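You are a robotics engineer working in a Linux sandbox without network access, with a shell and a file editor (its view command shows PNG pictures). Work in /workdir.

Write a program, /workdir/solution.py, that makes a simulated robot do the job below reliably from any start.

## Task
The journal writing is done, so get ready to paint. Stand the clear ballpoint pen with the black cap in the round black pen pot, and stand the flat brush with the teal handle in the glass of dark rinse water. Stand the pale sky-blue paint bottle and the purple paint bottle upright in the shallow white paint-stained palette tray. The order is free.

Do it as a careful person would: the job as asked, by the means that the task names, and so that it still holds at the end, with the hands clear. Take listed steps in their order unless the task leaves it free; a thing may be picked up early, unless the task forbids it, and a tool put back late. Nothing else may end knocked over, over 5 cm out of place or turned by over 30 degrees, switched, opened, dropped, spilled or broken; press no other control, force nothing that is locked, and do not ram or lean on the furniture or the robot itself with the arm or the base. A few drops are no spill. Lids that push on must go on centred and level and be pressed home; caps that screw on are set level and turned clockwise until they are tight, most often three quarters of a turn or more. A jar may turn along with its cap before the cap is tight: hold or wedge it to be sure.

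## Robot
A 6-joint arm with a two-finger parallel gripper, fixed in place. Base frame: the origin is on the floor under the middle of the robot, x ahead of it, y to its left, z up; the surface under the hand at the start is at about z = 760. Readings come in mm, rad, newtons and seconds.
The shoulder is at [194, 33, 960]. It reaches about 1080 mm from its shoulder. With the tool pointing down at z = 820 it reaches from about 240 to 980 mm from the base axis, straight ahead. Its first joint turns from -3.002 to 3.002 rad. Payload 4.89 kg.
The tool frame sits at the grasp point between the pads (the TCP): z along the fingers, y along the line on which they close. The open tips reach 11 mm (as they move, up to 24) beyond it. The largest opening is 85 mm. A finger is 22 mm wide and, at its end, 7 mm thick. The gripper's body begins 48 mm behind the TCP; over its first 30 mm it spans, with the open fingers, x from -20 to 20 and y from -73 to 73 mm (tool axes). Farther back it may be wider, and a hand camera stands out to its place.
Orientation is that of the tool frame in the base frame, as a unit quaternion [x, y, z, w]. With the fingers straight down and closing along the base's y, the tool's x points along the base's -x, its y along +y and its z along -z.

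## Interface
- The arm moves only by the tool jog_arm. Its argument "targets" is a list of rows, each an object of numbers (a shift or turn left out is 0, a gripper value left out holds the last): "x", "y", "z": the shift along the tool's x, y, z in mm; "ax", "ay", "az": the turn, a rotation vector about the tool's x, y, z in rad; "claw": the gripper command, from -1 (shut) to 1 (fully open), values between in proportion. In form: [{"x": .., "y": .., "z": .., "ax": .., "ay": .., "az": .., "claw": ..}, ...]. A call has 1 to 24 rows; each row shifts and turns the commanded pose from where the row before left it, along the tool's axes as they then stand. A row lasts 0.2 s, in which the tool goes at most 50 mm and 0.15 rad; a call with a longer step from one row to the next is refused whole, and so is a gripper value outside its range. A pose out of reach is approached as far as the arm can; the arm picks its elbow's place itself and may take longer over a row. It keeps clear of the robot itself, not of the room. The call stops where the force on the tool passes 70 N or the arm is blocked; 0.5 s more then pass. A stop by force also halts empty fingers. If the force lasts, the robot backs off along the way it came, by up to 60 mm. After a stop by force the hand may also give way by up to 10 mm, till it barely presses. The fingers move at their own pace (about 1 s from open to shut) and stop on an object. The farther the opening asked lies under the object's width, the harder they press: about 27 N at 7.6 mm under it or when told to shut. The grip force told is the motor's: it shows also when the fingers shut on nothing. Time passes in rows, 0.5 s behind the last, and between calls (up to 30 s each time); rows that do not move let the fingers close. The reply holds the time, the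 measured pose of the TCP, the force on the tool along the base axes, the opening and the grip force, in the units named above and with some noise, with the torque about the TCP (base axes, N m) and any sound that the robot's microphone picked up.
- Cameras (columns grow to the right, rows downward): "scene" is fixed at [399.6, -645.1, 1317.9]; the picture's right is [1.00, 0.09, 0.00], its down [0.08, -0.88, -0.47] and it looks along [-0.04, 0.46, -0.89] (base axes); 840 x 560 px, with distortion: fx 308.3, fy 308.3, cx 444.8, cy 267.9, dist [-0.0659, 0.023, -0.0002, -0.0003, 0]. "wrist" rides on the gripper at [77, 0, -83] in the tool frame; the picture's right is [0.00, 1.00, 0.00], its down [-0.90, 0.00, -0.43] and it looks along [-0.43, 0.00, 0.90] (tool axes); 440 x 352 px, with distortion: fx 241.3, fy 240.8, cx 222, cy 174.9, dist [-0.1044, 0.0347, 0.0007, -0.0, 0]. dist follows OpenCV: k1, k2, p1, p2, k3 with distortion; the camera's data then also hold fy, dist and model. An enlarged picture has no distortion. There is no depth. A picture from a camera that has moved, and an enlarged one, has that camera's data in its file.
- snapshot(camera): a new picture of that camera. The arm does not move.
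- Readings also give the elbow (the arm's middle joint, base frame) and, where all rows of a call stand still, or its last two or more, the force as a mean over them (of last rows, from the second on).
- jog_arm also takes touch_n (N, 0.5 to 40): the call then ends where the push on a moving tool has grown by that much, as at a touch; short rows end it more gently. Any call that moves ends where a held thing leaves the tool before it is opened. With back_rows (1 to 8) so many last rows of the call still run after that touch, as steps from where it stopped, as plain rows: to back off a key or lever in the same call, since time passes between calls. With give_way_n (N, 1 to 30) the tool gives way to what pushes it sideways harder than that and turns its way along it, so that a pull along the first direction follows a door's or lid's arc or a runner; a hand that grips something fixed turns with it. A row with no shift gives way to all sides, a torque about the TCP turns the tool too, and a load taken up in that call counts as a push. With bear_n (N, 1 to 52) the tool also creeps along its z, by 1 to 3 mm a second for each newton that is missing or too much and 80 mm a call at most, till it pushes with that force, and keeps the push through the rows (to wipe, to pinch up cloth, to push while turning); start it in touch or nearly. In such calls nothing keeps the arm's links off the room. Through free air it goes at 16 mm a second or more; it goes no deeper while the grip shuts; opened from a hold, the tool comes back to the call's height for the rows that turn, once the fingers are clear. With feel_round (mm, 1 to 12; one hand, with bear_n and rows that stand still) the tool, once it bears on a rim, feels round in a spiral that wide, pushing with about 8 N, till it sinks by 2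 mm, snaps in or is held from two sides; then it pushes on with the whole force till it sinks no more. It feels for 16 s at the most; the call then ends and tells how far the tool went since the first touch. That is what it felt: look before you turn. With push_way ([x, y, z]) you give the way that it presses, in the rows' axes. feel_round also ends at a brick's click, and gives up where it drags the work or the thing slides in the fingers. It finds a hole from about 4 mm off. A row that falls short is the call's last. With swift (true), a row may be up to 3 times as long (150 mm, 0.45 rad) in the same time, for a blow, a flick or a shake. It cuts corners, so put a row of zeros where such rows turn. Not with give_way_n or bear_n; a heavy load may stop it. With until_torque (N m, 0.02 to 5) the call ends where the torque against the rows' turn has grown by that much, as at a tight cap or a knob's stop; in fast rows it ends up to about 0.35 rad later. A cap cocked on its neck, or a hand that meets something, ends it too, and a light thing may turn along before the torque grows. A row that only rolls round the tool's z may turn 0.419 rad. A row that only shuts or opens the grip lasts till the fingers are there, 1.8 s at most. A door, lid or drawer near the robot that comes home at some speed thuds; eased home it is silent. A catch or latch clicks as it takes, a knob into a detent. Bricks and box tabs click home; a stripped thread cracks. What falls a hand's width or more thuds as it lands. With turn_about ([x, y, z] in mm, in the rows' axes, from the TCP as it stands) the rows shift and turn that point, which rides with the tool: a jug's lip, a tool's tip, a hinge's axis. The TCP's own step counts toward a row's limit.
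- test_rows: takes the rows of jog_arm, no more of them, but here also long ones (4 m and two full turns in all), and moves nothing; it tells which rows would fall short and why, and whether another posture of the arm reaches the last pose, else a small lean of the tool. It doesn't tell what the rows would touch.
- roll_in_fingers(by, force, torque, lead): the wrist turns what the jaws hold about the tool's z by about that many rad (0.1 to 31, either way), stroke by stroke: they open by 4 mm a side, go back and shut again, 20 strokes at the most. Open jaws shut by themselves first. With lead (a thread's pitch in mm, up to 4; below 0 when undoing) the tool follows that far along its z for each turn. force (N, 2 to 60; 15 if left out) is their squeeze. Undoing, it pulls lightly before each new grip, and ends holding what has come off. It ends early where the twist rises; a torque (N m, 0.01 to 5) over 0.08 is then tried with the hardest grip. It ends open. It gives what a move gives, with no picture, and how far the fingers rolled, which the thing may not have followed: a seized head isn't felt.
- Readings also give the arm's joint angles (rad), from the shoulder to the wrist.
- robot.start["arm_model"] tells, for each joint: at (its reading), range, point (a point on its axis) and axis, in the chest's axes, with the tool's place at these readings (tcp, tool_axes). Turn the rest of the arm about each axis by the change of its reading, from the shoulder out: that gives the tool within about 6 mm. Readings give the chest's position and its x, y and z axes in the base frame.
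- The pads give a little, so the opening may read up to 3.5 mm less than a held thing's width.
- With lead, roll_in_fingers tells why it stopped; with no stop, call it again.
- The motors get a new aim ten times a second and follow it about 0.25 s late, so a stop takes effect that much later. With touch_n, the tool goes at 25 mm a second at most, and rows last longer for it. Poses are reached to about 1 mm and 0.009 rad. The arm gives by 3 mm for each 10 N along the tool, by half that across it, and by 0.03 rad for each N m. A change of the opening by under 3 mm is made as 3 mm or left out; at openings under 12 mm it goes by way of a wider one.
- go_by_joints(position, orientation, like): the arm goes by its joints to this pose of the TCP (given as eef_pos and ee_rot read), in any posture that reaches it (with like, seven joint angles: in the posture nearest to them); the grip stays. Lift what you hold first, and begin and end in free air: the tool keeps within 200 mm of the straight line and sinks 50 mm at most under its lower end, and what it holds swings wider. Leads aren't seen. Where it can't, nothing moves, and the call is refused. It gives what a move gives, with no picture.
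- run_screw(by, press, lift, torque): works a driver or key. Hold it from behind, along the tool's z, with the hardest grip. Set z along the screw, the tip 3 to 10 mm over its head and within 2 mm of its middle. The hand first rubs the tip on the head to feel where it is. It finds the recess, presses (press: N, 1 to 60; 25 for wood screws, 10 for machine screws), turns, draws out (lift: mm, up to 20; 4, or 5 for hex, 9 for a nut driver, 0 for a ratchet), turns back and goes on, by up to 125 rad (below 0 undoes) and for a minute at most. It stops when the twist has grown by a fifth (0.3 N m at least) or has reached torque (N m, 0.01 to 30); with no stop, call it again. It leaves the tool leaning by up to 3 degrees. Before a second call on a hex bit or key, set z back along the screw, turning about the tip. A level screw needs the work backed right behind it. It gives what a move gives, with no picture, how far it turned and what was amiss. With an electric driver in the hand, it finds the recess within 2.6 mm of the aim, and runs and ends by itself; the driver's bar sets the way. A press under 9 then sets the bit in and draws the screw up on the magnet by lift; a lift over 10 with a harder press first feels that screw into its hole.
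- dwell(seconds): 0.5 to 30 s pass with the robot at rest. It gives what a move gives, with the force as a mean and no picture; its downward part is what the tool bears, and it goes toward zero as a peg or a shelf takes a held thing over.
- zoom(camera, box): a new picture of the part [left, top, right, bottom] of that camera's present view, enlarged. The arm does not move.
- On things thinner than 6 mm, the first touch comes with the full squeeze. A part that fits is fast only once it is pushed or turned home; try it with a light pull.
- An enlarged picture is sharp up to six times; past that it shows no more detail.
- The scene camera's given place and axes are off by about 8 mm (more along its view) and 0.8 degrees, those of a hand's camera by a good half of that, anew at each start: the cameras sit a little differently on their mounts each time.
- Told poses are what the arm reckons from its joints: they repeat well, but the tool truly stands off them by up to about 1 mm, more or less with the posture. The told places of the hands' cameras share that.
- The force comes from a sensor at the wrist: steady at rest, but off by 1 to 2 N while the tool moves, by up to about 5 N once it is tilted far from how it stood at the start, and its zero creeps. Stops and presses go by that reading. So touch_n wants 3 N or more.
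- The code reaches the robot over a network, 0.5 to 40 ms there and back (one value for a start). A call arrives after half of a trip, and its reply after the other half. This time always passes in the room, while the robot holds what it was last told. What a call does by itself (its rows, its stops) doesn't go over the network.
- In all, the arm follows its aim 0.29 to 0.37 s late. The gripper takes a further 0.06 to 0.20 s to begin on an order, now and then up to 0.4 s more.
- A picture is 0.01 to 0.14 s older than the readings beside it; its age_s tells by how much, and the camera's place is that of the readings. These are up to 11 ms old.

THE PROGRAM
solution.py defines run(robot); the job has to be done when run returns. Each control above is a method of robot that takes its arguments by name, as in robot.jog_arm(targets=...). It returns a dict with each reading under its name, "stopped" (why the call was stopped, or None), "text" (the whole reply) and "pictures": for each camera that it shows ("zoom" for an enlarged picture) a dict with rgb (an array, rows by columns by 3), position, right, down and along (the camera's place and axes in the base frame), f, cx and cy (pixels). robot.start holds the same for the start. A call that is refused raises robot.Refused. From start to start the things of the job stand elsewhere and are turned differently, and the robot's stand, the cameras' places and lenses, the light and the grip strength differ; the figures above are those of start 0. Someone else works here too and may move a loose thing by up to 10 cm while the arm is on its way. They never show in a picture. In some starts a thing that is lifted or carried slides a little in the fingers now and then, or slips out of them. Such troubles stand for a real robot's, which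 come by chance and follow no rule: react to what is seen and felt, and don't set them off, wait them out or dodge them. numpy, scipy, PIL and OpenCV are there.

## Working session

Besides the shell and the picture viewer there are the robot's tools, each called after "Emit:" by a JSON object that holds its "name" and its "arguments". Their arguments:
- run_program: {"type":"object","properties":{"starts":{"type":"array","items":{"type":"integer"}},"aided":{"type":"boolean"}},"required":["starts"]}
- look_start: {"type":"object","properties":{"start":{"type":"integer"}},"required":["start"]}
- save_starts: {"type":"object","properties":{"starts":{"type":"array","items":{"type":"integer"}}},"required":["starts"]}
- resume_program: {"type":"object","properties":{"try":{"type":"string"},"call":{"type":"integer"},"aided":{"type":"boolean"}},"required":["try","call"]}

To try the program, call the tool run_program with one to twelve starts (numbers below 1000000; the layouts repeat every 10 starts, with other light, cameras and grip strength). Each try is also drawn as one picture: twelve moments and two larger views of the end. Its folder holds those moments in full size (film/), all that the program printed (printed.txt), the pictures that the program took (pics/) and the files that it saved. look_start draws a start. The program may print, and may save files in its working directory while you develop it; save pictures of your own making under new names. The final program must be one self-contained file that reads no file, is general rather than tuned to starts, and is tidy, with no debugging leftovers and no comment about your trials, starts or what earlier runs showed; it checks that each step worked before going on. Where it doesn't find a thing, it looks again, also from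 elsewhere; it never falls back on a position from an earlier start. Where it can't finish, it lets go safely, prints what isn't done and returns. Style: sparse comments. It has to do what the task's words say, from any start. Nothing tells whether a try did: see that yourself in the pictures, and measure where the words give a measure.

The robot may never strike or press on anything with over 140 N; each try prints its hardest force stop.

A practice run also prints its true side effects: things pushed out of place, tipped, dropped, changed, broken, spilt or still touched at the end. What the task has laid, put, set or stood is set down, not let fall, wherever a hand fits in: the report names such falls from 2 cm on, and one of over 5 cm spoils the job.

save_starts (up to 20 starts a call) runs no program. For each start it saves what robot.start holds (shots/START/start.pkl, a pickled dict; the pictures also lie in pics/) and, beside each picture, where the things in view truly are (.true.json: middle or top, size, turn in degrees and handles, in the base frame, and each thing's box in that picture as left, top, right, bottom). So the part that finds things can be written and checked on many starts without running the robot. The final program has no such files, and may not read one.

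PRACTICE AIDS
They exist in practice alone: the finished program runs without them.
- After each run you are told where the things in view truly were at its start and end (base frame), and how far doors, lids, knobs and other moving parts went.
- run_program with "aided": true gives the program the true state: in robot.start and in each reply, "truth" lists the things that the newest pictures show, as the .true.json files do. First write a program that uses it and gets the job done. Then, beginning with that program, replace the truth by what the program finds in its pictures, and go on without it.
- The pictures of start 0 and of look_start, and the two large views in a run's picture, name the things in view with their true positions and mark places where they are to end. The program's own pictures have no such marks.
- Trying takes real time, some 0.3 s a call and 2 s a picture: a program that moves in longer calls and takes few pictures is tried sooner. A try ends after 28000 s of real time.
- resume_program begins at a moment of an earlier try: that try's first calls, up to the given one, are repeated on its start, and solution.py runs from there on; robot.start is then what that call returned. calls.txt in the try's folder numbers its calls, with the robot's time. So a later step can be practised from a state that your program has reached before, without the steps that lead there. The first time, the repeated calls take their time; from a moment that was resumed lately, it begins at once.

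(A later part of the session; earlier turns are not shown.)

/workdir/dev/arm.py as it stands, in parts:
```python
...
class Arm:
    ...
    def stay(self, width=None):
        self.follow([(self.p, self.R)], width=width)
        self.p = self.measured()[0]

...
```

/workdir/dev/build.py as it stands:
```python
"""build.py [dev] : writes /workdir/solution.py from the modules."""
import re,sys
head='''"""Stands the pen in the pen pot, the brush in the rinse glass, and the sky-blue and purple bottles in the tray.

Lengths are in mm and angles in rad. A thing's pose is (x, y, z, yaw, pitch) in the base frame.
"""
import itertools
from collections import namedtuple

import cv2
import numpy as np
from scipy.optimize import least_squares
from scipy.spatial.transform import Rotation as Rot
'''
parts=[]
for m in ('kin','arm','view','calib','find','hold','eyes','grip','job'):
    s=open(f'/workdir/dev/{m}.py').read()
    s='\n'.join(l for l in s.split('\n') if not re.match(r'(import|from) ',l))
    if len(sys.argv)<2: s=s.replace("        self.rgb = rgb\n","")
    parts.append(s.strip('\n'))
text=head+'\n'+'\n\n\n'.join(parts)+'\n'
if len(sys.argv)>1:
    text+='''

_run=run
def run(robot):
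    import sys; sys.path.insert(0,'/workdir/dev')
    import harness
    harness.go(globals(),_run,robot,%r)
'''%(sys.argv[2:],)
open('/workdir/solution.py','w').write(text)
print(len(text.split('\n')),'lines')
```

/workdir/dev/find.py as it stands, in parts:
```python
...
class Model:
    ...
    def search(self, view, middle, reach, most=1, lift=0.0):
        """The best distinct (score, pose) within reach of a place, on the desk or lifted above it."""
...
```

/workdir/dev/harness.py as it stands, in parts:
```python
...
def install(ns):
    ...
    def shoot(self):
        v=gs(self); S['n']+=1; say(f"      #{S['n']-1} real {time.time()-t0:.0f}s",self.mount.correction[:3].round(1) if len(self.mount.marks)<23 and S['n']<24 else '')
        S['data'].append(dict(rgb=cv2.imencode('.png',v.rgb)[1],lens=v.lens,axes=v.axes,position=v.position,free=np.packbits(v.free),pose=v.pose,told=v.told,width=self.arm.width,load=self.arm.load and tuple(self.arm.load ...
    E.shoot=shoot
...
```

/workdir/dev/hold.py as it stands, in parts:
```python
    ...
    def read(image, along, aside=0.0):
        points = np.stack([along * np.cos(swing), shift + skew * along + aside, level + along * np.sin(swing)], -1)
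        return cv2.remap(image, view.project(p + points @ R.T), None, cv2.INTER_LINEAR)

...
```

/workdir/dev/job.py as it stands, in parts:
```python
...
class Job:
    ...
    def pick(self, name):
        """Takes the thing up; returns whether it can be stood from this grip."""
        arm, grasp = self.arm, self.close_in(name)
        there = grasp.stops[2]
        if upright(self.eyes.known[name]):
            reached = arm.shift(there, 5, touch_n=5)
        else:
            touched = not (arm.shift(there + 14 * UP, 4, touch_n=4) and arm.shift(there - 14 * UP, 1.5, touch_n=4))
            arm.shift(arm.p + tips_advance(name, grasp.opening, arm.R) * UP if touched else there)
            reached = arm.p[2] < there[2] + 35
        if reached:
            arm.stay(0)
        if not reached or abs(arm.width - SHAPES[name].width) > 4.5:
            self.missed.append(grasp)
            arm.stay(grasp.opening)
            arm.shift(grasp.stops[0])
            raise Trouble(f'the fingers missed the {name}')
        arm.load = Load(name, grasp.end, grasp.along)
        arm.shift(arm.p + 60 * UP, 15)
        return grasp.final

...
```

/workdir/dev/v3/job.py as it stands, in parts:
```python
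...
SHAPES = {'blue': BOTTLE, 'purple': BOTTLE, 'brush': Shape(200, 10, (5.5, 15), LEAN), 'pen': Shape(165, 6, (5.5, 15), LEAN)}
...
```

Emit:
{"name": "resume_program", "arguments": {"try": "033_start310", "call": 155, "aided": true}}

```text
start 310: the program ran to its end; ended at 421 s after 152 calls; force stops 0; side effects: none; picture: runs/035_start310/film.png
truly, at the start (base frame, mm): ballpoint pen middle [363.0, -661.0, 768.0], turned -175.0 degrees; pen pot middle [161.0, -467.0, 809.0], turned -179.0 degrees; flat brush middle [14.0, -586.0, 765.0], turned 49.0 degrees; rinse glass middle [424.0, -341.0, 800.0], turned 29.0 degrees; paint bottle middle [867.0, -438.0, 807.0], turned 37.0 degrees; palette tray top [606.0, -57.0, 764.0], turned -112.0 degrees; paint bottle middle [869.0, -473.0, 807.0], turned -73.0 degrees; palette tray middle [606.0, -57.0, 769.0], turned -112.0 degrees
truly, at the end (base frame, mm): ballpoint pen middle [363.0, -661.0, 768.0], turned -175.0 degrees; pen pot middle [161.0, -467.0, 809.0], turned -179.0 degrees; flat brush middle [271.0, -350.0, 765.0], turned -135.0 degrees; rinse glass middle [424.0, -341.0, 800.0], turned 29.0 degrees; paint bottle middle [622.0, -22.0, 808.0], turned 123.0 degrees; palette tray top [606.0, -57.0, 764.0], turned -112.0 degrees; paint bottle middle [589.0, -93.0, 808.0], turned 54.0 degrees; pen cap middle [295.0, -669.0, 769.0], turned -175.0 degrees; journal front pages middle [585.0, -543.0, 771.0], turned to 180.8 degrees (shut 0.0, open 183.0); purple paint flip lid middle [589.0, -92.0, 860.0], turned to 0.0 degrees (shut 0.0, open 150.0); paint bottle cap middle [589.0, -93.0, 849.0], turned 54.0 degrees
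truly, parts that move: journal front pages turns from 0 (shut) to 183 (open) degrees: 180.8 at the start, 180.8 to 180.8 on the way, 180.8 at the end; blue paint flip lid turns from 0 (shut) to 150 (open) degrees: -0 at the start, -0 to 0.7 on the way, -0 at the end; pink clip jaw turns from 0 (shut) to 34 (open) degrees: 11.9 at the start, 11.9 to 11.9 on the way, 11.9 at the end; pink paint flip lid turns from 0 (shut) to 150 (open) degrees: -0 at the start, -0 to -0 on the way, -0 at the end; purple paint flip lid turns from 0 (shut) to 150 (open) degrees: -0 at the start, -0 to 0.1 on the way, 0 at the end; written journal page turns from 0 (shut) to 181 (open) degrees: -0 at the start, -0 to -0 on the way, -0 at the end
the brush slipped out of the fingers; looking for it
the brush slipped out of the fingers; looking for it
stopped: TypeError("'Load' object is not iterable")
Not done: the sky-blue bottle is not standing in the tray.
Not done: the purple bottle is not standing in the tray.
Not done: the brush is not standing in the glass.
Not done: the pen is not standing in the pot.
```

```bash
cd /workdir/dev; sed -i "s/load=self.arm.load and tuple(self.arm.load)/load=self.arm.load and (self.arm.load.name,self.arm.load.end,self.arm.load.along)/" harness.py; sed -n '/is_home (brush)/,$p' ../runs/035_start310/log.txt | cut -c1-190; head -3 ../runs/035_start310/log.txt
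```

```text
>> is_home (brush)
      t=304.5 p=[390.6, -383.9, 967.2] a=[-128.0, -14.0, 0.0] w=85.2 g=0.2 F=[0.1, 0.3, -0.8]  
      #21 real 87s [-3.5  1.6 -2. ]
   examine (glass [424.1, -340.7, 840.0, 0.0, 90.0]) -> (1.00 [424.2, -340.7, 840.0, 0.0, 90.0] _)
   locate (glass) -> ([424.2, -340.7, 840.0, 0.0, 90.0] _)
   leaning 0.05 with last 
   is_home (brush) -> False
>> pick (brush)
      t=315.9 p=[-12.3, -661.1, 967.2] a=[-68.0, -14.0, 0.0] w=85.2 g=0.0 F=[0.7, 0.6, 0.2]  
      #22 real 103s [-3.5  1.6 -2. ]
   examine (brush [-32.0, -611.9, 766.0, 47.1, 0.0]) -> (0.95 [-29.4, -609.9, 766.0, 49.3, 0.0] _)
   locate (brush) -> ([-29.4, -609.9, 766.0, 49.3, 0.0] _)
      t=321.9 p=[-36.0, -621.5, 881.8] a=[-153.0, 20.0, 0.0] w=85.2 g=0.0 F=[1.2, -0.7, 1.1]  
      #23 real 109s 
   follow_up brush (0.80 [-27.0, -612.0, 766.0, 47.1, 0.0]) ok
      t=324.3 p=[-33.9, -623.6, 882.0] a=[-155.0, 20.0, 0.0] w=39.6 g=0.1 F=[1.4, -0.4, 1.3]  
      t=327.6 p=[-33.4, -623.8, 818.9] a=[-155.0, 20.0, -0.0] w=39.6 g=0.1 F=[1.6, -0.5, 1.2]  
      #24 real 113s 
   follow_up brush (0.93 [-31.7, -612.7, 766.0, 49.8, 0.0]) ok
   grasp brush final True open 40 cost 3.9 there [ -33.6 -623.4  787.3] end [113.  -0. -18.]
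      t=330.1 p=[-33.7, -623.8, 801.4] a=[-155.0, 20.0, -0.0] w=39.6 g=0.0 F=[1.3, -0.3, 1.3]  
      t=333.3 p=[-33.6, -623.6, 785.1] a=[-155.0, 20.0, 0.0] w=39.6 g=0.1 F=[1.3, -0.4, 1.8] stopped in row 13: TOUCH 
      t=335.7 p=[-33.6, -623.6, 790.9] a=[-155.0, 20.0, 0.0] w=8.7 g=32.1 F=[1.4, 0.4, 8.6]  
      t=336.8 p=[-33.4, -623.6, 832.7] a=[-155.0, 20.0, 0.0] w=0.0 g=25.5 F=[1.5, -0.3, 0.8] stopped in row 4: the held thing left the tool 
  !! pick (brush) Dropped('brush')
PRINT the brush slipped out of the fingers; looking for it
>> is_home (brush)
      t=340.2 p=[373.3, -360.7, 966.0] a=[-157.0, -14.0, 0.0] w=85.2 g=0.1 F=[-0.3, 0.0, -0.4]  
      #25 real 124s 
   examine (glass [424.2, -340.7, 840.0, 0.0, 90.0]) -> (1.00 [424.1, -340.8, 840.0, 0.0, 90.0] _)
   locate (glass) -> ([424.1, -340.8, 840.0, 0.0, 90.0] _)
   leaning 0.04 with last 0.02
   is_home (brush) -> False
>> pick (brush)
      t=344.6 p=[-13.0, -674.6, 965.6] a=[-68.0, -14.0, 0.0] w=85.2 g=0.0 F=[0.8, 0.6, -0.3]  
      #26 real 128s 
   examine (brush [-33.4, -623.6, 760.0, 0.0, 0.0]) -> (0.89 [-23.6, -619.1, 766.0, 36.2, 0.0] _)
   locate (brush) -> ([-23.6, -619.1, 766.0, 36.2, 0.0] _)
      t=349.6 p=[-26.5, -622.1, 884.1] a=[-144.0, 20.0, 0.0] w=85.2 g=0.1 F=[1.5, -0.7, 1.2]  
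      #27 real 132s 
   follow_up brush (0.77 [-20.2, -620.4, 766.0, 34.0, 0.0]) ok
      t=351.3 p=[-23.2, -622.4, 882.8] a=[-146.0, 20.0, 0.0] w=34.5 g=1.4 F=[1.4, -0.6, 0.6]  
      t=354.5 p=[-22.4, -621.8, 818.5] a=[-146.0, 20.0, 0.0] w=30.9 g=0.0 F=[1.3, -0.4, 0.9]  
      #28 real 136s 
   follow_up brush (0.90 [-21.2, -620.8, 766.0, 34.1, 0.0]) ok
   grasp brush final True open 30 cost 3.0 there [ -23.7 -622.8  787.3] end [105.  -0. -16.]
      t=357.1 p=[-23.6, -621.6, 801.5] a=[-146.0, 20.0, 0.0] w=30.3 g=0.1 F=[1.4, -0.2, 1.1]  
      t=360.1 p=[-23.4, -621.6, 785.8] a=[-145.0, 19.0, -0.0] w=30.3 g=0.0 F=[1.3, 0.0, 1.3] stopped in row 12: TOUCH 
      t=362.5 p=[-23.2, -621.5, 786.9] a=[-145.0, 19.0, -0.0] w=9.3 g=31.8 F=[1.4, -0.5, 1.2]  
      t=363.9 p=[-23.3, -621.4, 847.2] a=[-145.0, 19.0, -0.0] w=9.3 g=31.5 F=[1.8, 0.1, 0.4]  
   pick (brush) -> True
      t=365.9 p=[-13.2, -612.7, 998.7] a=[-140.0, 18.0, -0.0] w=0.0 g=25.9 F=[1.0, -0.6, 0.9] stopped in row 7: the held thing left the tool 
  !! examine (glass [424.1, -340.8, 840.0, 0.0, 90.0]) Dropped('brush')
  !! locate (glass) Dropped('brush')
PRINT the brush slipped out of the fingers; looking for it
>> is_home (brush)
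      t=368.9 p=[391.8, -383.7, 966.2] a=[-128.0, -14.0, 0.0] w=85.2 g=0.0 F=[-0.4, 0.2, -0.2]  
      #29 real 148s 
   examine (glass [424.1, -340.8, 840.0, 0.0, 90.0]) -> (1.00 [424.1, -340.9, 840.0, 0.0, 90.0] _)
   locate (glass) -> ([424.1, -340.9, 840.0, 0.0, 90.0] _)
   leaning 0.06 with last 0.03
   is_home (brush) -> False
>> pick (brush)
      t=373.9 p=[-6.1, -666.8, 965.9] a=[-83.0, -14.0, 0.0] w=85.2 g=0.1 F=[0.2, 0.7, 0.2]  
      #30 real 153s 
   examine (brush [-13.2, -612.7, 760.0, 0.0, 0.0]) -> (0.98 [-11.3, -610.6, 766.0, 34.6, 0.0] _)
   locate (brush) -> ([-11.3, -610.6, 766.0, 34.6, 0.0] _)
      t=378.6 p=[-21.7, -617.2, 881.9] a=[-145.0, 20.0, 0.0] w=85.2 g=0.0 F=[1.3, -0.2, 1.4]  
      #31 real 156s 
   follow_up brush (0.80 [-13.2, -613.2, 766.0, 34.3, 0.0]) ok
      t=381.0 p=[-23.1, -620.7, 882.5] a=[-146.0, 20.0, 0.0] w=30.0 g=0.1 F=[1.1, -0.4, 0.9]  
      t=384.2 p=[-23.2, -619.7, 818.4] a=[-146.0, 20.0, 0.0] w=30.0 g=0.0 F=[1.2, -0.7, 1.2]  
      #32 real 161s 
   follow_up brush (0.80 [-13.0, -612.7, 766.0, 34.5, 0.0]) ok
   grasp brush final True open 30 cost 2.8 there [ -23.3 -620.1  787.3] end [113.   0. -18.]
      t=386.8 p=[-23.1, -620.1, 801.2] a=[-146.0, 20.0, 0.0] w=30.0 g=0.0 F=[1.6, -0.6, 1.4]  
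      t=390.1 p=[-23.3, -620.4, 785.8] a=[-146.0, 20.0, -0.0] w=30.0 g=0.1 F=[1.3, -0.2, 1.8] stopped in row 14: TOUCH 
      t=392.1 p=[-23.4, -620.2, 786.7] a=[-146.0, 20.0, -0.0] w=8.7 g=32.0 F=[0.8, -0.5, 1.1]  
      t=393.5 p=[-23.3, -620.0, 846.6] a=[-146.0, 20.0, -0.0] w=8.7 g=31.8 F=[1.3, -0.2, 0.7]  
   pick (brush) -> True
      t=401.2 p=[393.8, -249.0, 1006.1] a=[52.0, -14.0, 0.0] w=8.7 g=31.7 F=[0.7, -0.6, 0.9]  
      #33 real 177s 
  !! examine (glass [424.1, -340.9, 840.0, 0.0, 90.0]) TypeError("'Load' object is not iterable")
  !! locate (glass) TypeError("'Load' object is not iterable")
PRINT stopped: TypeError("'Load' object is not iterable")
>> set_aside ()
      t=409.0 p=[281.3, -338.6, 897.7] a=[45.0, 20.0, 0.0] w=8.7 g=31.6 F=[0.3, 0.2, -0.8]  
      t=412.6 p=[281.9, -338.8, 822.2] a=[45.0, 20.0, 0.0] w=8.7 g=32.1 F=[-0.1, 0.2, -0.5]  
      t=416.4 p=[282.0, -339.3, 786.6] a=[45.0, 20.0, -0.0] w=8.7 g=31.3 F=[0.0, 0.2, -0.1] stopped in row 17: TOUCH 
      t=418.5 p=[281.9, -339.1, 787.7] a=[45.0, 20.0, -0.0] w=29.7 g=0.1 F=[0.1, 0.4, -0.7]  
      t=419.9 p=[265.7, -354.8, 849.2] a=[45.0, 20.0, -0.0] w=29.7 g=0.1 F=[-0.1, 0.2, -0.8]  
   set_aside () -> None
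      t=421.3 p=[265.8, -354.4, 934.9] a=[45.0, 20.0, -0.0] w=29.7 g=0.1 F=[0.0, 0.6, -0.9]  
PRINT Not done: the sky-blue bottle is not standing in the tray.
PRINT Not done: the purple bottle is not standing in the tray.
PRINT Not done: the brush is not standing in the glass.
PRINT Not done: the pen is not standing in the pot.
      t=220.9 p=[102.0, -452.0, 1100.5] a=[-83.0, -14.0, 0.0] w=85.2 g=0.0 F=[-0.1, 0.8, 0.6]  
      #0 real 4s [0. 0. 0.]
      t=224.1 p=[376.4, -326.3, 1101.0] a=[-53.0, -14.0, 0.0] w=85.2 g=0.1 F=[-0.1, 0.3, 0.9]  
```

```bash
cd /workdir/dev; python - <<'E'
import glob,re,ast,numpy as np
out=[]
for f in glob.glob('/workdir/runs/0[23]*/log.txt'):
    L=[l for l in open(f) if ' F=[' in l]; prev=None
    for l in L:
        m=re.search(r'w=([\d.]+) g=([\d.]+) F=(\[.*?\])',l); w,g,F=float(m[1]),float(m[2]),ast.literal_eval(m[3])
        if prev and prev[1]<5 and g>20 and w>3 and prev[0]>w+5: out.append((round(F[2]-prev[2][2],1),w,f.split('/')[-2]))
        prev=(w,g,F)
d=np.array([o[0] for o in out]); print(len(d),np.percentile(d,[1,10,50,90,99])); print(sorted(out)[-12:])
W=np.array([o[1] for o in out]); print(np.percentile(W[W<20],[0,5,50,95,100]),np.percentile(W[W>20],[0,5,50,95,100]))
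E
python - <<'E'
def sub(f,a,b):
    s=open(f).read(); assert s.count(a)==1,(f,a,s.count(a)); open(f,'w').write(s.replace(a,b))
import os; os.chdir('/workdir/dev')
sub('job.py','''        if reached:
            arm.stay(0)
        if not reached or abs(arm.width - SHAPES[name].width) > 4.5:
''','''        push = arm.reply['contact_force'][2]
        if reached:
            arm.stay(0)
        on_top = arm.reply['contact_force'][2] > push + 4
        if not reached or on_top or abs(arm.width - SHAPES[name].width) > 4.5:
''')
E
python build.py dev
```

```text
1321 linesTraceback (most recent call last):
  File "<stdin>", line 6, in <module>
TypeError: 'NoneType' object is not subscriptable
```

Emit:
{"name": "resume_program", "arguments": {"try": "033_start314", "call": 159, "aided": true}}

```text
start 314: the program ran to its end; ended at 735 s after 337 calls; force stops 0; side effects: none; picture: runs/036_start314/film.png
truly, at the start (base frame, mm): ballpoint pen middle [363.0, -661.0, 768.0], turned -175.0 degrees; pen pot middle [87.0, -699.0, 809.0], turned 104.0 degrees; flat brush middle [81.0, -558.0, 765.0], turned 49.0 degrees; rinse glass middle [270.0, -349.0, 800.0], turned 21.0 degrees; paint bottle middle [867.0, -438.0, 807.0], turned 37.0 degrees; palette tray top [625.0, -34.0, 764.0], turned -84.0 degrees; paint bottle middle [869.0, -473.0, 807.0], turned -73.0 degrees; palette tray middle [625.0, -34.0, 769.0], turned -84.0 degrees; pebble picture offcut middle [718.0, -202.0, 764.0], its own corners [[713.0, -181.0, 764.0], [700.0, -190.0, 764.0], [723.0, -223.0, 763.0], [736.0, -214.0, 764.0]], 100% lying open
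truly, at the end (base frame, mm): ballpoint pen middle [82.0, -696.0, 823.0], turned 122.0 degrees; pen pot middle [87.0, -699.0, 809.0], turned 104.0 degrees; flat brush middle [296.0, -331.0, 845.0], turned -147.0 degrees; rinse glass middle [270.0, -349.0, 800.0], turned 21.0 degrees; paint bottle middle [630.0, -69.0, 808.0], turned 53.0 degrees; palette tray top [625.0, -34.0, 764.0], turned -84.0 degrees; paint bottle middle [623.0, 7.0, 808.0], turned -51.0 degrees; pen cap middle [45.0, -681.0, 878.0], turned 122.0 degrees; kraft art board middle [125.0, -839.0, 761.0], turned -42.0 degrees; paint towel middle [333.0, -798.0, 774.0], its own corners [[364.0, -690.0, 766.0], [353.0, -693.0, 772.0], [343.0, -685.0, 776.0], [368.0, -696.0, 783.0]], 27% lying open; wooden stamp middle [25.0, -972.0, 773.0], turned -138.0 degrees; wooden stamp middle [78.0, -1025.0, 773.0], turned -131.0 degrees; wooden stamp middle [11.0, -1057.0, 773.0], turned -129.0 degrees; heat tool middle [265.0, -1043.0, 784.0], turned 163.0 degrees
truly, parts that move: journal front pages turns from 0 (shut) to 183 (open) degrees: 180.8 at the start, 180.8 to 180.8 on the way, 180.8 at the end; blue paint flip lid turns from 0 (shut) to 150 (open) degrees: -0 at the start, -0 to 0.8 on the way, -0 at the end; pink clip jaw turns from 0 (shut) to 34 (open) degrees: 11.9 at the start, 11.9 to 11.9 on the way, 11.9 at the end; purple paint flip lid turns from 0 (shut) to 150 (open) degrees: -0 at the start, -0 to -0 on the way, -0 at the end; written journal page turns from 0 (shut) to 181 (open) degrees: -0 at the start, -0 to -0 on the way, -0 at the end; pink paint flip lid turns from 0 (shut) to 150 (open) degrees: -0 at the start, -0 to -0 on the way, -0 at the end; stamp case lid turns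 from 0 (shut) to 175 (open) degrees: -0 at the start, -0 to -0 on the way, -0 at the end
the purple slipped out of the fingers; looking for it
the purple slipped out of the fingers; looking for it
the purple slipped out of the fingers; looking for it
Done: the pen, the brush and both bottles are in their places.
```

```bash
cd /workdir/dev; sed -n '/is_home (purple)/,/is_home (brush)/p' ../runs/036_start314/log.txt | grep -v "real\|locate (tray\|examine (tray" | cut -c1-170 | head -120
```

```text
>> is_home (purple)
      t=309.2 p=[604.6, -82.8, 966.1] a=[-112.0, -14.0, 0.0] w=85.3 g=0.0 F=[0.2, -0.3, 0.5]  
      t=316.5 p=[852.5, -487.4, 961.8] a=[173.0, -22.0, 0.0] w=85.3 g=0.1 F=[1.6, 1.3, 0.9]  
   examine (purple [930.4, -498.2, 780.0, 329.1, 0.0]) -> (0.93 [934.0, -499.2, 780.0, 328.3, 0.0] _)
   locate (purple) -> ([934.0, -499.2, 780.0, 328.3, 0.0] _)
   is_home (purple) -> False
>> pick (purple)
      t=319.9 p=[854.0, -489.0, 958.5] a=[172.0, -22.0, 0.0] w=85.3 g=0.0 F=[1.3, 0.6, 0.3]  
   examine (purple [934.0, -499.2, 780.0, 328.3, 0.0]) -> (0.90 [933.4, -499.7, 780.0, 328.8, 0.0] _)
   locate (purple) -> ([933.4, -499.7, 780.0, 328.8, 0.0] _)
      t=328.2 p=[936.7, -490.8, 908.4] a=[-31.0, 33.0, -26.0] w=85.3 g=0.1 F=[2.0, 3.1, 0.1]  
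   follow_up purple (0.92 [931.3, -498.1, 780.0, 328.1, 0.0]) ok
      t=330.6 p=[935.8, -490.5, 907.6] a=[-32.0, 33.0, -26.0] w=46.2 g=0.1 F=[1.4, 2.2, 0.7]  
      t=333.4 p=[936.3, -491.2, 853.3] a=[-32.0, 33.0, -26.0] w=46.2 g=0.1 F=[2.1, 2.5, -0.6]  
   follow_up purple (0.79 [931.4, -498.5, 780.0, 328.2, 0.0]) ok
   grasp purple final False open 46 cost 7.8 there [ 935.1 -490.1  798. ] end [47.  0. -7.]
      t=337.1 p=[936.1, -490.0, 811.7] a=[-32.0, 33.0, -26.0] w=46.2 g=0.1 F=[2.0, 2.0, -0.1]  
      t=340.4 p=[935.8, -490.5, 797.3] a=[-32.0, 33.0, -26.0] w=46.2 g=0.0 F=[1.7, 3.0, 1.3] stopped in row 14: TOUCH 
      t=342.5 p=[935.6, -490.3, 799.0] a=[-32.0, 33.0, -26.0] w=34.0 g=37.6 F=[2.3, 2.9, 2.2]  
      t=343.9 p=[935.5, -489.9, 857.3] a=[-32.0, 33.0, -26.0] w=34.0 g=37.6 F=[1.5, 2.7, -1.4]  
   pick (purple) -> False
>> set_aside ()
      t=350.4 p=[908.1, -473.8, 939.1] a=[-29.0, 33.0, -24.0] w=0.0 g=26.7 F=[1.9, 2.3, 0.6] stopped in row 5: the held thing left the tool 
  !! set_aside () Dropped('purple')
PRINT the purple slipped out of the fingers; looking for it
>> is_home (purple)
      t=353.8 p=[669.8, 1.7, 965.9] a=[37.0, -14.0, 0.0] w=85.3 g=0.0 F=[-1.5, 0.7, -1.8]  
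      t=362.3 p=[853.4, -466.5, 965.3] a=[172.0, -14.0, 0.0] w=85.3 g=0.0 F=[0.5, 1.1, -0.1]  
   examine (purple [908.1, -473.8, 760.0, 0.0, 0.0]) -> (0.99 [918.3, -484.3, 780.0, 316.9, 0.0] _)
   locate (purple) -> ([918.3, -484.3, 780.0, 316.9, 0.0] _)
   is_home (purple) -> False
>> pick (purple)
      t=364.5 p=[839.2, -474.8, 959.1] a=[172.0, -22.0, 0.0] w=85.3 g=0.0 F=[1.0, 1.3, 0.9]  
   examine (purple [918.3, -484.3, 780.0, 316.9, 0.0]) -> (0.96 [919.2, -484.3, 780.0, 316.5, 0.0] _)
   locate (purple) -> ([919.2, -484.3, 780.0, 316.5, 0.0] _)
      t=373.1 p=[916.9, -469.4, 908.4] a=[-44.0, 33.0, -26.0] w=85.3 g=0.1 F=[1.4, 2.5, 0.7]  
   follow_up purple (0.94 [916.9, -482.8, 780.0, 316.2, 0.0]) ok
      t=375.5 p=[914.4, -468.4, 907.8] a=[-44.0, 33.0, -26.0] w=46.2 g=0.1 F=[0.1, 2.3, -0.3]  
      t=378.3 p=[915.0, -468.8, 853.1] a=[-44.0, 33.0, -26.0] w=46.2 g=0.1 F=[1.3, 2.6, -0.2]  
   follow_up purple (0.76 [917.0, -483.5, 780.0, 316.4, 0.0]) ok
   grasp purple final False open 46 cost 7.4 there [ 914.3 -468.1  798. ] end [38. -0. -1.]
      t=382.1 p=[914.4, -468.7, 811.6] a=[-44.0, 33.0, -26.0] w=46.2 g=0.0 F=[1.2, 2.7, -0.2]  
      t=385.4 p=[914.2, -468.4, 797.1] a=[-44.0, 33.0, -26.0] w=45.9 g=0.1 F=[0.8, 1.5, 0.9] stopped in row 14: TOUCH 
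      t=387.5 p=[914.2, -468.2, 798.8] a=[-44.0, 33.0, -26.0] w=34.0 g=37.6 F=[1.5, 1.6, 2.8]  
      t=388.9 p=[914.1, -468.2, 857.6] a=[-44.0, 33.0, -26.0] w=34.0 g=37.4 F=[1.3, 2.4, -1.4]  
   pick (purple) -> False
>> set_aside ()
      t=397.9 p=[886.0, -450.8, 928.0] a=[-46.0, 33.0, -24.0] w=0.0 g=24.8 F=[1.2, 1.9, -0.5] stopped in row 5: the held thing left the tool 
  !! set_aside () Dropped('purple')
PRINT the purple slipped out of the fingers; looking for it
>> is_home (purple)
      t=401.4 p=[675.7, -9.2, 965.7] a=[23.0, -14.0, 0.0] w=85.3 g=0.1 F=[-1.8, 0.9, -0.6]  
      t=405.9 p=[866.2, -400.8, 965.8] a=[112.0, -14.0, 0.0] w=85.3 g=0.0 F=[0.3, 1.5, -0.8]  
   examine (purple [886.0, -450.8, 760.0, 0.0, 0.0]) -> (0.97 [881.7, -456.0, 780.0, 301.0, 0.0] _)
   locate (purple) -> ([881.7, -456.0, 780.0, 301.0, 0.0] _)
   is_home (purple) -> False
>> pick (purple)
      t=408.2 p=[861.0, -404.8, 965.8] a=[112.0, -14.0, 0.0] w=85.3 g=0.0 F=[1.5, 1.3, -0.5]  
   examine (purple [881.7, -456.0, 780.0, 301.0, 0.0]) -> (0.95 [882.3, -456.1, 780.0, 300.8, 0.0] _)
   locate (purple) -> ([882.3, -456.1, 780.0, 300.8, 0.0] _)
      t=411.4 p=[875.0, -445.7, 898.0] a=[121.0, -22.0, 0.0] w=85.3 g=0.0 F=[1.0, 2.1, 0.2]  
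   follow_up purple (0.97 [881.7, -456.5, 780.0, 300.9, 0.0]) ok
      t=413.6 p=[875.1, -445.5, 897.6] a=[121.0, -22.0, 0.0] w=55.1 g=0.1 F=[0.9, 2.1, -0.1]  
      t=416.5 p=[875.1, -444.9, 843.0] a=[121.0, -22.0, 0.0] w=55.1 g=0.0 F=[0.5, 1.5, -0.9]  
   follow_up purple (0.94 [881.3, -457.0, 780.0, 301.2, 0.0]) ok
   grasp purple final False open 55 cost 5.8 there [ 875.  -445.3  787.6] end [-32.  -0.  -5.]
      t=420.2 p=[875.3, -445.0, 801.6] a=[121.0, -22.0, 0.0] w=55.1 g=0.0 F=[1.0, 2.3, -0.3]  
      t=423.5 p=[875.0, -444.9, 785.9] a=[121.0, -22.0, 0.0] w=55.1 g=0.1 F=[0.9, 2.0, 0.9] stopped in row 14: TOUCH 
      t=425.8 p=[874.8, -445.0, 789.1] a=[121.0, -22.0, 0.0] w=34.7 g=38.2 F=[0.5, 1.1, 1.0]  
      t=427.2 p=[874.4, -444.8, 847.9] a=[121.0, -22.0, 0.0] w=34.7 g=37.8 F=[1.5, 1.8, -1.4]  
   pick (purple) -> False
>> set_aside ()
      t=438.3 p=[471.3, -182.5, 897.5] a=[75.0, -22.0, 0.0] w=34.7 g=37.4 F=[-0.3, 0.9, -1.2]  
      t=441.9 p=[471.6, -182.4, 822.7] a=[75.0, -22.0, 0.0] w=34.7 g=38.4 F=[-0.3, 1.1, -1.5]  
      t=445.9 p=[471.8, -182.0, 786.0] a=[75.0, -22.0, 0.0] w=34.3 g=37.4 F=[-0.5, 0.7, 0.2] stopped in row 18: TOUCH 
      t=448.0 p=[471.9, -181.8, 786.9] a=[75.0, -22.0, 0.0] w=55.8 g=0.0 F=[-1.2, 1.2, -0.2]  
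      t=449.4 p=[477.8, -158.4, 847.3] a=[75.0, -22.0, 0.0] w=55.8 g=0.0 F=[-0.7, 1.2, -1.7]  
   set_aside () -> None
>> is_home (purple)
      t=451.7 p=[605.1, 17.7, 967.0] a=[112.0, -14.0, 0.0] w=85.3 g=0.0 F=[0.3, 1.0, -1.2]  
      t=454.9 p=[475.2, -140.6, 965.5] a=[83.0, -14.0, 0.0] w=85.3 g=0.0 F=[-0.9, 1.3, -1.0]  
      t=464.3 p=[413.7, -186.8, 965.4] a=[173.0, -14.0, 0.0] w=85.3 g=0.0 F=[1.1, 0.7, -0.3]  
   examine (purple [468.7, -194.4, 780.0, -105.0, 0.0]) -> (0.74 [466.3, -193.0, 780.0, 255.0, 0.0] _)
   locate (purple) -> ([466.3, -193.0, 780.0, 255.0, 0.0] _)
   is_home (purple) -> False
>> pick (purple)
      t=467.1 p=[416.0, -213.8, 965.6] a=[-158.0, -14.0, 0.0] w=85.3 g=0.1 F=[1.0, 0.7, 0.3]  
   examine (purple [466.3, -193.0, 780.0, 255.0, 0.0]) -> (0.76 [466.8, -192.6, 780.0, 254.2, 0.0] _)
   locate (purple) -> ([466.8, -192.6, 780.0, 254.2, 0.0] _)
      t=471.4 p=[462.0, -210.9, 896.9] a=[-106.0, -45.0, 0.0] w=85.3 g=0.0 F=[0.8, -0.6, 1.6]  
   follow_up purple (0.72 [465.5, -195.0, 780.0, 255.5, 0.0]) ok
      t=473.8 p=[460.3, -212.6, 896.1] a=[-104.0, -45.0, 0.0] w=55.1 g=0.1 F=[0.1, 0.3, 2.2]  
      t=476.7 p=[461.3, -213.0, 841.5] a=[-104.0, -45.0, 0.0] w=55.1 g=0.0 F=[0.0, -0.7, 2.6]  
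   follow_up purple (0.70 [465.5, -194.5, 780.0, 255.8, 0.0]) ok
   grasp purple final True open 55 cost 0.8 there [ 461.  -212.6  786.2] end [40.  0. 48.]
      t=480.4 p=[461.7, -211.6, 800.3] a=[-104.0, -45.0, 0.0] w=55.1 g=0.0 F=[0.5, -0.5, 1.9]  
      t=484.1 p=[461.7, -211.6, 782.1] a=[-105.0, -45.0, 0.0] w=55.1 g=0.0 F=[0.5, -0.7, 2.8] stopped in row 16: TOUCH 
      t=486.4 p=[461.6, -211.5, 784.3] a=[-105.0, -45.0, 0.0] w=34.7 g=37.4 F=[0.0, -0.5, 1.9]  
      t=487.8 p=[461.6, -212.2, 844.6] a=[-105.0, -45.0, 0.0] w=34.7 g=0.2 F=[0.3, -0.5, 2.5]  
   pick (purple) -> True
      t=488.4 p=[461.3, -212.0, 852.5] a=[-105.0, -45.0, 0.0] w=0.0 g=28.1 F=[0.5, -0.5, 1.8] stopped in row 1: the held thing left the tool 
PRINT the purple slipped out of the fingers; looking for it
>> is_home (purple)
      t=490.7 p=[633.3, -84.7, 966.3] a=[-83.0, -14.0, 0.0] w=85.3 g=0.1 F=[-0.5, 0.0, -0.4]  
      t=494.8 p=[468.8, -265.8, 965.3] a=[-83.0, -14.0, 0.0] w=85.3 g=0.0 F=[-0.7, 0.9, -0.3]  
   examine (purple [461.3, -212.0, 760.0, 0.0, 0.0]) -> (0.75 [461.1, -191.2, 780.0, 258.0, 0.0] _)
   locate (purple) -> ([461.1, -191.2, 780.0, 258.0, 0.0] _)
   is_home (purple) -> False
>> pick (purple)
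      t=496.9 p=[468.4, -245.4, 965.7] a=[-83.0, -14.0, 0.0] w=85.3 g=0.0 F=[-0.8, -0.1, 0.5]  
      t=501.1 p=[516.4, -182.5, 966.3] a=[7.0, -14.0, 0.0] w=85.3 g=0.0 F=[-1.6, 0.2, -1.4]  
      t=506.2 p=[463.1, -192.9, 984.7] a=[97.0, 2.0, 0.0] w=85.3 g=0.0 F=[-0.1, 0.9, -0.6]  
   examine (purple [461.1, -191.2, 780.0, 258.0, 0.0]) -> (0.76 [460.9, -191.7, 780.0, 258.7, 0.0] _)
   locate (purple) -> ([460.9, -191.7, 780.0, 258.7, 0.0] _)
      t=514.9 p=[457.1, -209.6, 896.0] a=[-101.0, -45.0, 0.0] w=85.3 g=0.1 F=[1.0, -0.4, 1.7]  
   follow_up purple (0.73 [460.1, -191.5, 780.0, 259.2, 0.0]) ok
      t=517.3 p=[457.0, -209.6, 896.0] a=[-101.0, -45.0, 0.0] w=55.1 g=0.0 F=[0.8, -0.4, 2.1]  
      t=520.1 p=[457.4, -209.6, 841.2] a=[-101.0, -45.0, 0.0] w=55.1 g=0.0 F=[0.5, -1.3, 1.9]  
   follow_up purple (0.69 [460.2, -191.6, 780.0, 258.6, 0.0]) ok
   grasp purple final True open 55 cost 0.8 there [ 456.6 -209.5  786.2] end [40. -0. 48.]
```

```bash
cd /workdir/dev; ls; wc -l kin.py arm.py view.py calib.py find.py hold.py eyes.py grip.py job.py; cat job.py
```

```text
__pycache__
aided.py
arm.py
arm_old.py
arm_v2.py
build.py
calib.py
collect.py
cv.py
data.py
devrun.py
ev.py
ev2.py
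ev3.py
eyes.py
find.py
find_v2.py
grip.py
harness.py
hd.py
hd2.py
he.py
held.pkl
held2.pkl
hold.py
ht.py
ht2.py
job.py
job_v2.py
kin.py
lean_ev.py
lp.py
mast.pkl
mc.py
mc2.py
mont.py
mounts.pkl
p_drop.py
p_drop2.py
p_held.py
p_scatter.py
pen_fit.py
pen_opt.py
pen_tune.py
pv.py
pv2.py
rv.py
simple.py
v3
vd.py
view.py
   63 kin.py
  222 arm.py
   57 view.py
   53 calib.py
  338 find.py
   48 hold.py
  203 eyes.py
   66 grip.py
  261 job.py
 1311 total
from grip import *

HOMES = {'blue': 'tray', 'purple': 'tray', 'brush': 'glass', 'pen': 'pot'}
WORDING = {'blue': 'the sky-blue bottle is not standing in the tray', 'purple': 'the purple bottle is not standing in the tray',
           'brush': 'the brush is not standing in the glass', 'pen': 'the pen is not standing in the pot'}


class Job:
    def __init__(self, robot):
        self.arm = Arm(robot)
        self.eyes = Eyes(robot, self.arm)
        self.undone = list(HOMES)
        self.missed = []

    def close_in(self, name):
        """Brings the open fingers just short of the thing, checking that it is still there; returns the grasp."""
        arm, eyes, doubted = self.arm, self.eyes, None
        for _ in range(4):
            pose, _ = eyes.locate(name)
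            sure, doubted = doubted is not None and apart(doubted, pose) < 4, pose
            posts = eyes.posts(without=name)
            stops, R, opening, cost = grasps_of(name, pose, posts)[:4]
            for old in self.missed:
                cost += 4 * np.exp(-np.linalg.norm(stops[:, 2] - old.stops[2], axis=1) / 15 - np.abs(R - old.axes).max((1, 2)))
            i = arm.go_best(stops, R, cost, posts, opening, want=7)
            seen = pose if sure else eyes.follow_up(name, 0.5)
            if seen is None:
                continue
            eyes.known[name] = seen
            grasp = Grasps(*(v[i] for v in grasps_of(name, seen, posts)))
            a0, a1 = angles_of(arm.R), angles_of(grasp.axes)
            arm.follow(line(arm.p, a0, grasp.stops[0], a0 + wrap(a1 - a0)), width=grasp.opening)
            if not arm.shift(grasp.stops[1], 5, touch_n=5):
                self.missed.append(grasp)
            elif sure or eyes.follow_up(name, 0.42) is not None:
                return grasp
            arm.shift(grasp.stops[0])
        raise Trouble(f'the hand could not get at the {name}')

    def pick(self, name):
        """Takes the thing up; returns whether it can be stood from this grip."""
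        arm, grasp = self.arm, self.close_in(name)
        there = grasp.stops[2]
        if upright(self.eyes.known[name]):
            reached = arm.shift(there, 5, touch_n=5)
        else:
            touched = not (arm.shift(there + 14 * UP, 4, touch_n=4) and arm.shift(there - 14 * UP, 1.5, touch_n=4))
            arm.shift(arm.p + tips_advance(name, grasp.opening, arm.R) * UP if touched else there)
            reached = arm.p[2] < there[2] + 35
        push = arm.reply['contact_force'][2]
        if reached:
            arm.stay(0)
        on_top = arm.reply['contact_force'][2] > push + 4
        if not reached or on_top or abs(arm.width - SHAPES[name].width) > 4.5:
            self.missed.append(grasp)
            arm.stay(grasp.opening)
            arm.shift(grasp.stops[0])
            raise Trouble(f'the fingers missed the {name}')
        arm.load = Load(name, grasp.end, grasp.along)
        arm.shift(arm.p + 60 * UP, 15)
        return grasp.final

    def release(self, opening):
        arm = self.arm
        arm.load = None
        arm.stay(opening)
        arm.shift(arm.p - 65 * arm.R[:, 2], 20)

    def set_aside(self):
        """Sets the load down on a bare spot, turned so that it can be taken well."""
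        arm, eyes, load = self.arm, self.eyes, self.arm.load
        name, posts, opening = load.name, eyes.posts(), load.shape.width + 20
        stands = name in PAINTS and abs(load.tilt) < 0.9
        R = tool_axes(circle(12), load.tilt if stands else np.arctan(-load.along[2] / load.along[0]))
        along, model = R @ load.along, models_of(name)[0 if stands else -1]
        spot = np.r_[eyes.clear_spots(load.shape.length / 2 + 20)[0, :2], model.height]
        poses = [np.r_[spot, np.arctan2(u[1], u[0]) + np.pi * (name in STICKS), stands * TURN / 4] for u in along]
        options = [grasps_of(name, pose, posts) for pose in poses]
        cost = np.array([(g.cost - arm.merits(g.stops, g.axes, posts, g.opening, 15)).min() for g in options])
        there = spot - R @ load.end - (88.5 if stands else load.shape.foot) * along
        try:
            i = arm.go_best(there[:, None] + column(110, 35) * UP, R, cost, posts, opening)
            eyes.known[name] = poses[i]
            arm.shift(there[i] + 35 * UP, 5, touch_n=4)
        except Trouble:
            eyes.known[name] = np.r_[arm.p[:2], DESK, 0, 0]
        arm.shift(np.r_[arm.p[:2], DESK], 2.5, touch_n=4)
        arm.shift(arm.p + UP)
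        self.release(opening)

    def stand_bottle(self, name, tray, sure):
        arm, eyes, load = self.arm, self.eyes, self.arm.load
        posts = eyes.posts()
        yaw, along, across = grid(circle(36), (-38, 38, -60, 60, -78, 78, 0), (0, -20, 20))
        R = tool_axes(yaw, load.tilt)
        foot = tray[:3] + along[:, None] * heading(tray[3]) + across[:, None] * heading(tray[3] + TURN / 4) - 13 * UP
        there = foot - R @ load.end
        free = clearance(foot[:, None] + 25 * UP, 17.5, [post for post in posts if post[3] > DESK + 25])
        cost = np.abs(np.abs(along) - 38) / 25 + np.abs(across) / 25 + np.maximum(35 - free, 0) / 4
        stops = np.stack([there + 115 * UP, there + 60 * UP, there, there - 65 * R[..., 2]], 1)
        i = arm.go_best(stops, R, cost, posts, 55, want=25)
        arm.shift(there[i] + 28 * UP, 5, touch_n=5)
        if sure or eyes.rate_again(eyes.shoot(), 'tray', rate_tray) > 0.55:
            touched = not arm.shift(there[i] - 25 * UP, 2.5, touch_n=4)
            if touched and arm.p[2] - there[i, 2] < (36 if sure else 11):
                eyes.known[name] = np.r_[foot[i] + 88.5 * UP, 0, TURN / 4]
                self.release(55)
                return True
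        arm.shift(stops[i, 0])
        return False

    def holds_as_thought(self, view, tolerance):
        """Whether the stick lies in the fingers as believed; if not, the belief is put right."""
        load = self.arm.load
        end, along = find_hold(view, load.name, np.linalg.norm(load.end - 20 * UP))
        if np.linalg.norm(end - load.end) < tolerance:
            return True
        print(f'the {load.name} has shifted in the fingers')
        self.arm.load = Load(load.name, end, along)
        return False

    def aim_stick(self, name, cup):
        """Brings the stick's tip over the cup, anew if it has swung in the fingers; returns the hand's way in."""
        arm, eyes = self.arm, self.eyes
        yaw, depth = circle(36), cup[2] - STICKS[name].floor
        for tolerance in (15, 17, 19, 22):
            R = tool_axes(yaw, arm.load.tilt)
            over = cup[:3] - R @ arm.load.end
            there = over - depth * UP - heading(yaw) * depth * np.tan(LEAN) / 2
            stops = np.stack([over + 30 * UP, over, there, there - 65 * R[..., 2]], 1)
            i = arm.go_best(stops, R, 0, eyes.posts(), 30)
            if self.holds_as_thought(eyes.shoot(), tolerance):
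                return over[i], there[i]
        raise Trouble(f'the {name} does not stay put in the fingers')

    def stand_stick(self, name, cup, sure):
        arm, eyes = self.arm, self.eyes
        over, there = self.aim_stick(name, cup)
        inside = arm.shift(over - 10 * UP, 5, touch_n=4) and arm.shift(there + 22 * UP, 5, touch_n=4)
        view = eyes.shoot()
        if inside and self.holds_as_thought(view, 30) and (sure or eyes.rate_again(view, HOMES[name], STICKS[name].rate_cup) > 0.8):
            if not arm.shift(there - 18 * UP, 1.5, touch_n=3) or sure:
                arm.shift(arm.p + 1.5 * UP)
                pose = np.r_[arm.p + arm.R @ arm.load.end, angles_of(arm.R)[0] + np.pi, LEAN - TURN / 4]
                pose[:3] -= SHAPES[name].foot * axis_of(pose)
                eyes.leaning[name] = pose
                eyes.known.pop(name)
                self.release(32)
                return True
        arm.shift(over)
        arm.shift(over + 30 * UP)
        return False

    def stand(self, name):
        """Stands the load in its home. A home that was in doubt but is found unmoved is taken as sure."""
        doubted = None
        for _ in range(4):
            home, _ = self.eyes.locate(HOMES[name])
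            sure, doubted = doubted is not None and apart(doubted, home) < 6, home
            if (self.stand_stick if name in STICKS else self.stand_bottle)(name, home, sure):
                return
        raise Trouble(f'the {name} would not go into the {HOMES[name]}')

    def set_anew(self, name):
        """Lifts a stick that has fallen into its cup, and sets it down there."""
        arm, pose, shape = self.arm, self.eyes.leaning.pop(name), SHAPES[name]
        top = pose[:3] + (shape.foot + 22 - shape.length) * axis_of(pose) + 12 * UP
        stops = np.stack([top + column(75, 0) * UP] * 2)
        arm.go_best(stops, tool_axes(pose[3] + np.array([0, np.pi])), 0, self.eyes.posts(), 50)
        self.eyes.leaning[name] = pose
        arm.stay(50)
        if arm.shift(top, 5, touch_n=4):
            arm.stay(0)
            arm.shift(top + 30 * UP, 10)
            arm.shift(top - 8 * UP, 1.5, touch_n=3)
        self.release(50)

    def leans_in_cup(self, name):
        """Whether two views, one of them from the side, agree on the stick standing on the cup's floor."""
        eyes, stick = self.eyes, STICKS[name]
        cup, view = eyes.locate(HOMES[name])
        x, y, side = grid(range(-40, 41, 4), range(-40, 41, 4), circle(90))
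        rim, tip = heading(side), np.c_[x, y, np.full(len(x), stick.floor - cup[2])]
        fits = (np.hypot(x, y) < stick.rest + 8) & (np.sum(tip * rim, 1) < -20)
        u = unit(tip - stick.rest * rim)[fits]
        poses = np.c_[cup[:3] + tip[fits] - SHAPES[name].foot * u, np.arctan2(u[:, 1], u[:, 0]), np.arcsin(u[:, 2])]
        scores = [stick.rate_leaning(view, poses)]
        if scores[0].max() > 0.3 or name in eyes.leaning:
            likely = poses[scores[0].argmax()] if scores[0].max() > 0.5 else eyes.leaning.get(name, poses[scores[0].argmax()])
            for turn in sorted((-TURN / 4, TURN / 4), key=lambda t: abs(wrap(likely[3] + t - angles_of(self.arm.R)[0]))):
                scores.append(stick.rate_leaning(eyes.look_at(cup, likely[3] + turn, 0.45), poses))
                agreed = np.sort(scores, 0)[-2]
                if agreed.max() > 0.45:
                    eyes.leaning[name] = poses[agreed.argmax()]
                    return True
        if eyes.leaning.pop(name, None) is not None:
            eyes.known[name] = np.r_[cup[:2], DESK, 0, 0]
        return False

    def is_home(self, name):
        if name in STICKS:
            return self.leans_in_cup(name)
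        tray, _ = self.eyes.locate('tray')
        pose, _ = self.eyes.locate(name)
        along, across = (abs((pose - tray)[:3] @ heading(tray[3] + turn)) for turn in (0, TURN / 4))
        return upright(pose) and along < 96 and across < 46

    def bring_home(self, name):
        """Looks whether the thing is where it belongs and takes it there if not; returns (done, had to be moved)."""
        arm, moved, fallen = self.arm, False, False
        for attempts_left in range(7, -1, -1):
            try:
                if arm.load:
                    self.set_aside()
                home = self.is_home(name)
                if home and not fallen or not attempts_left:
                    return home, moved
                moved, fallen = True, False
                if home and name in STICKS:
                    self.set_anew(name)
                elif self.pick(name):
                    self.stand(name)
            except Dropped as dropped:
                print(f'the {dropped} slipped out of the fingers; looking for it')
                fallen = True
                self.eyes.known[str(dropped)] = np.r_[arm.p[:2], DESK, 0, 0]
            except Trouble as trouble:
                print(trouble)
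        return False, moved

    def work(self):
        self.eyes.begin()
        for name in ('pot', 'glass'):
            try:
                self.eyes.locate(name)
            except Trouble as trouble:
                print(trouble)
        for _ in range(3):
            results = {name: self.bring_home(name) for name in HOMES}
            self.undone = [name for name, (done, _) in results.items() if not done]
            if not any(moved for _, moved in results.values()):
                break

    def finish(self):
        arm = self.arm
        if arm.load:
            self.set_aside()
        arm.shift(np.r_[arm.p[:2], max(arm.p[2], arm.height_over(self.eyes.posts(), arm.R) + 30)])


def run(robot):
    job = Job(robot)
    for stage in (job.work, job.finish):
        try:
            stage()
        except Exception as trouble:
            print(f'stopped: {trouble!r}')
    for name in job.undone:
        print(f'Not done: {WORDING[name]}.')
    if not job.undone:
        print('Done: the pen, the brush and both bottles are in their places.')
```

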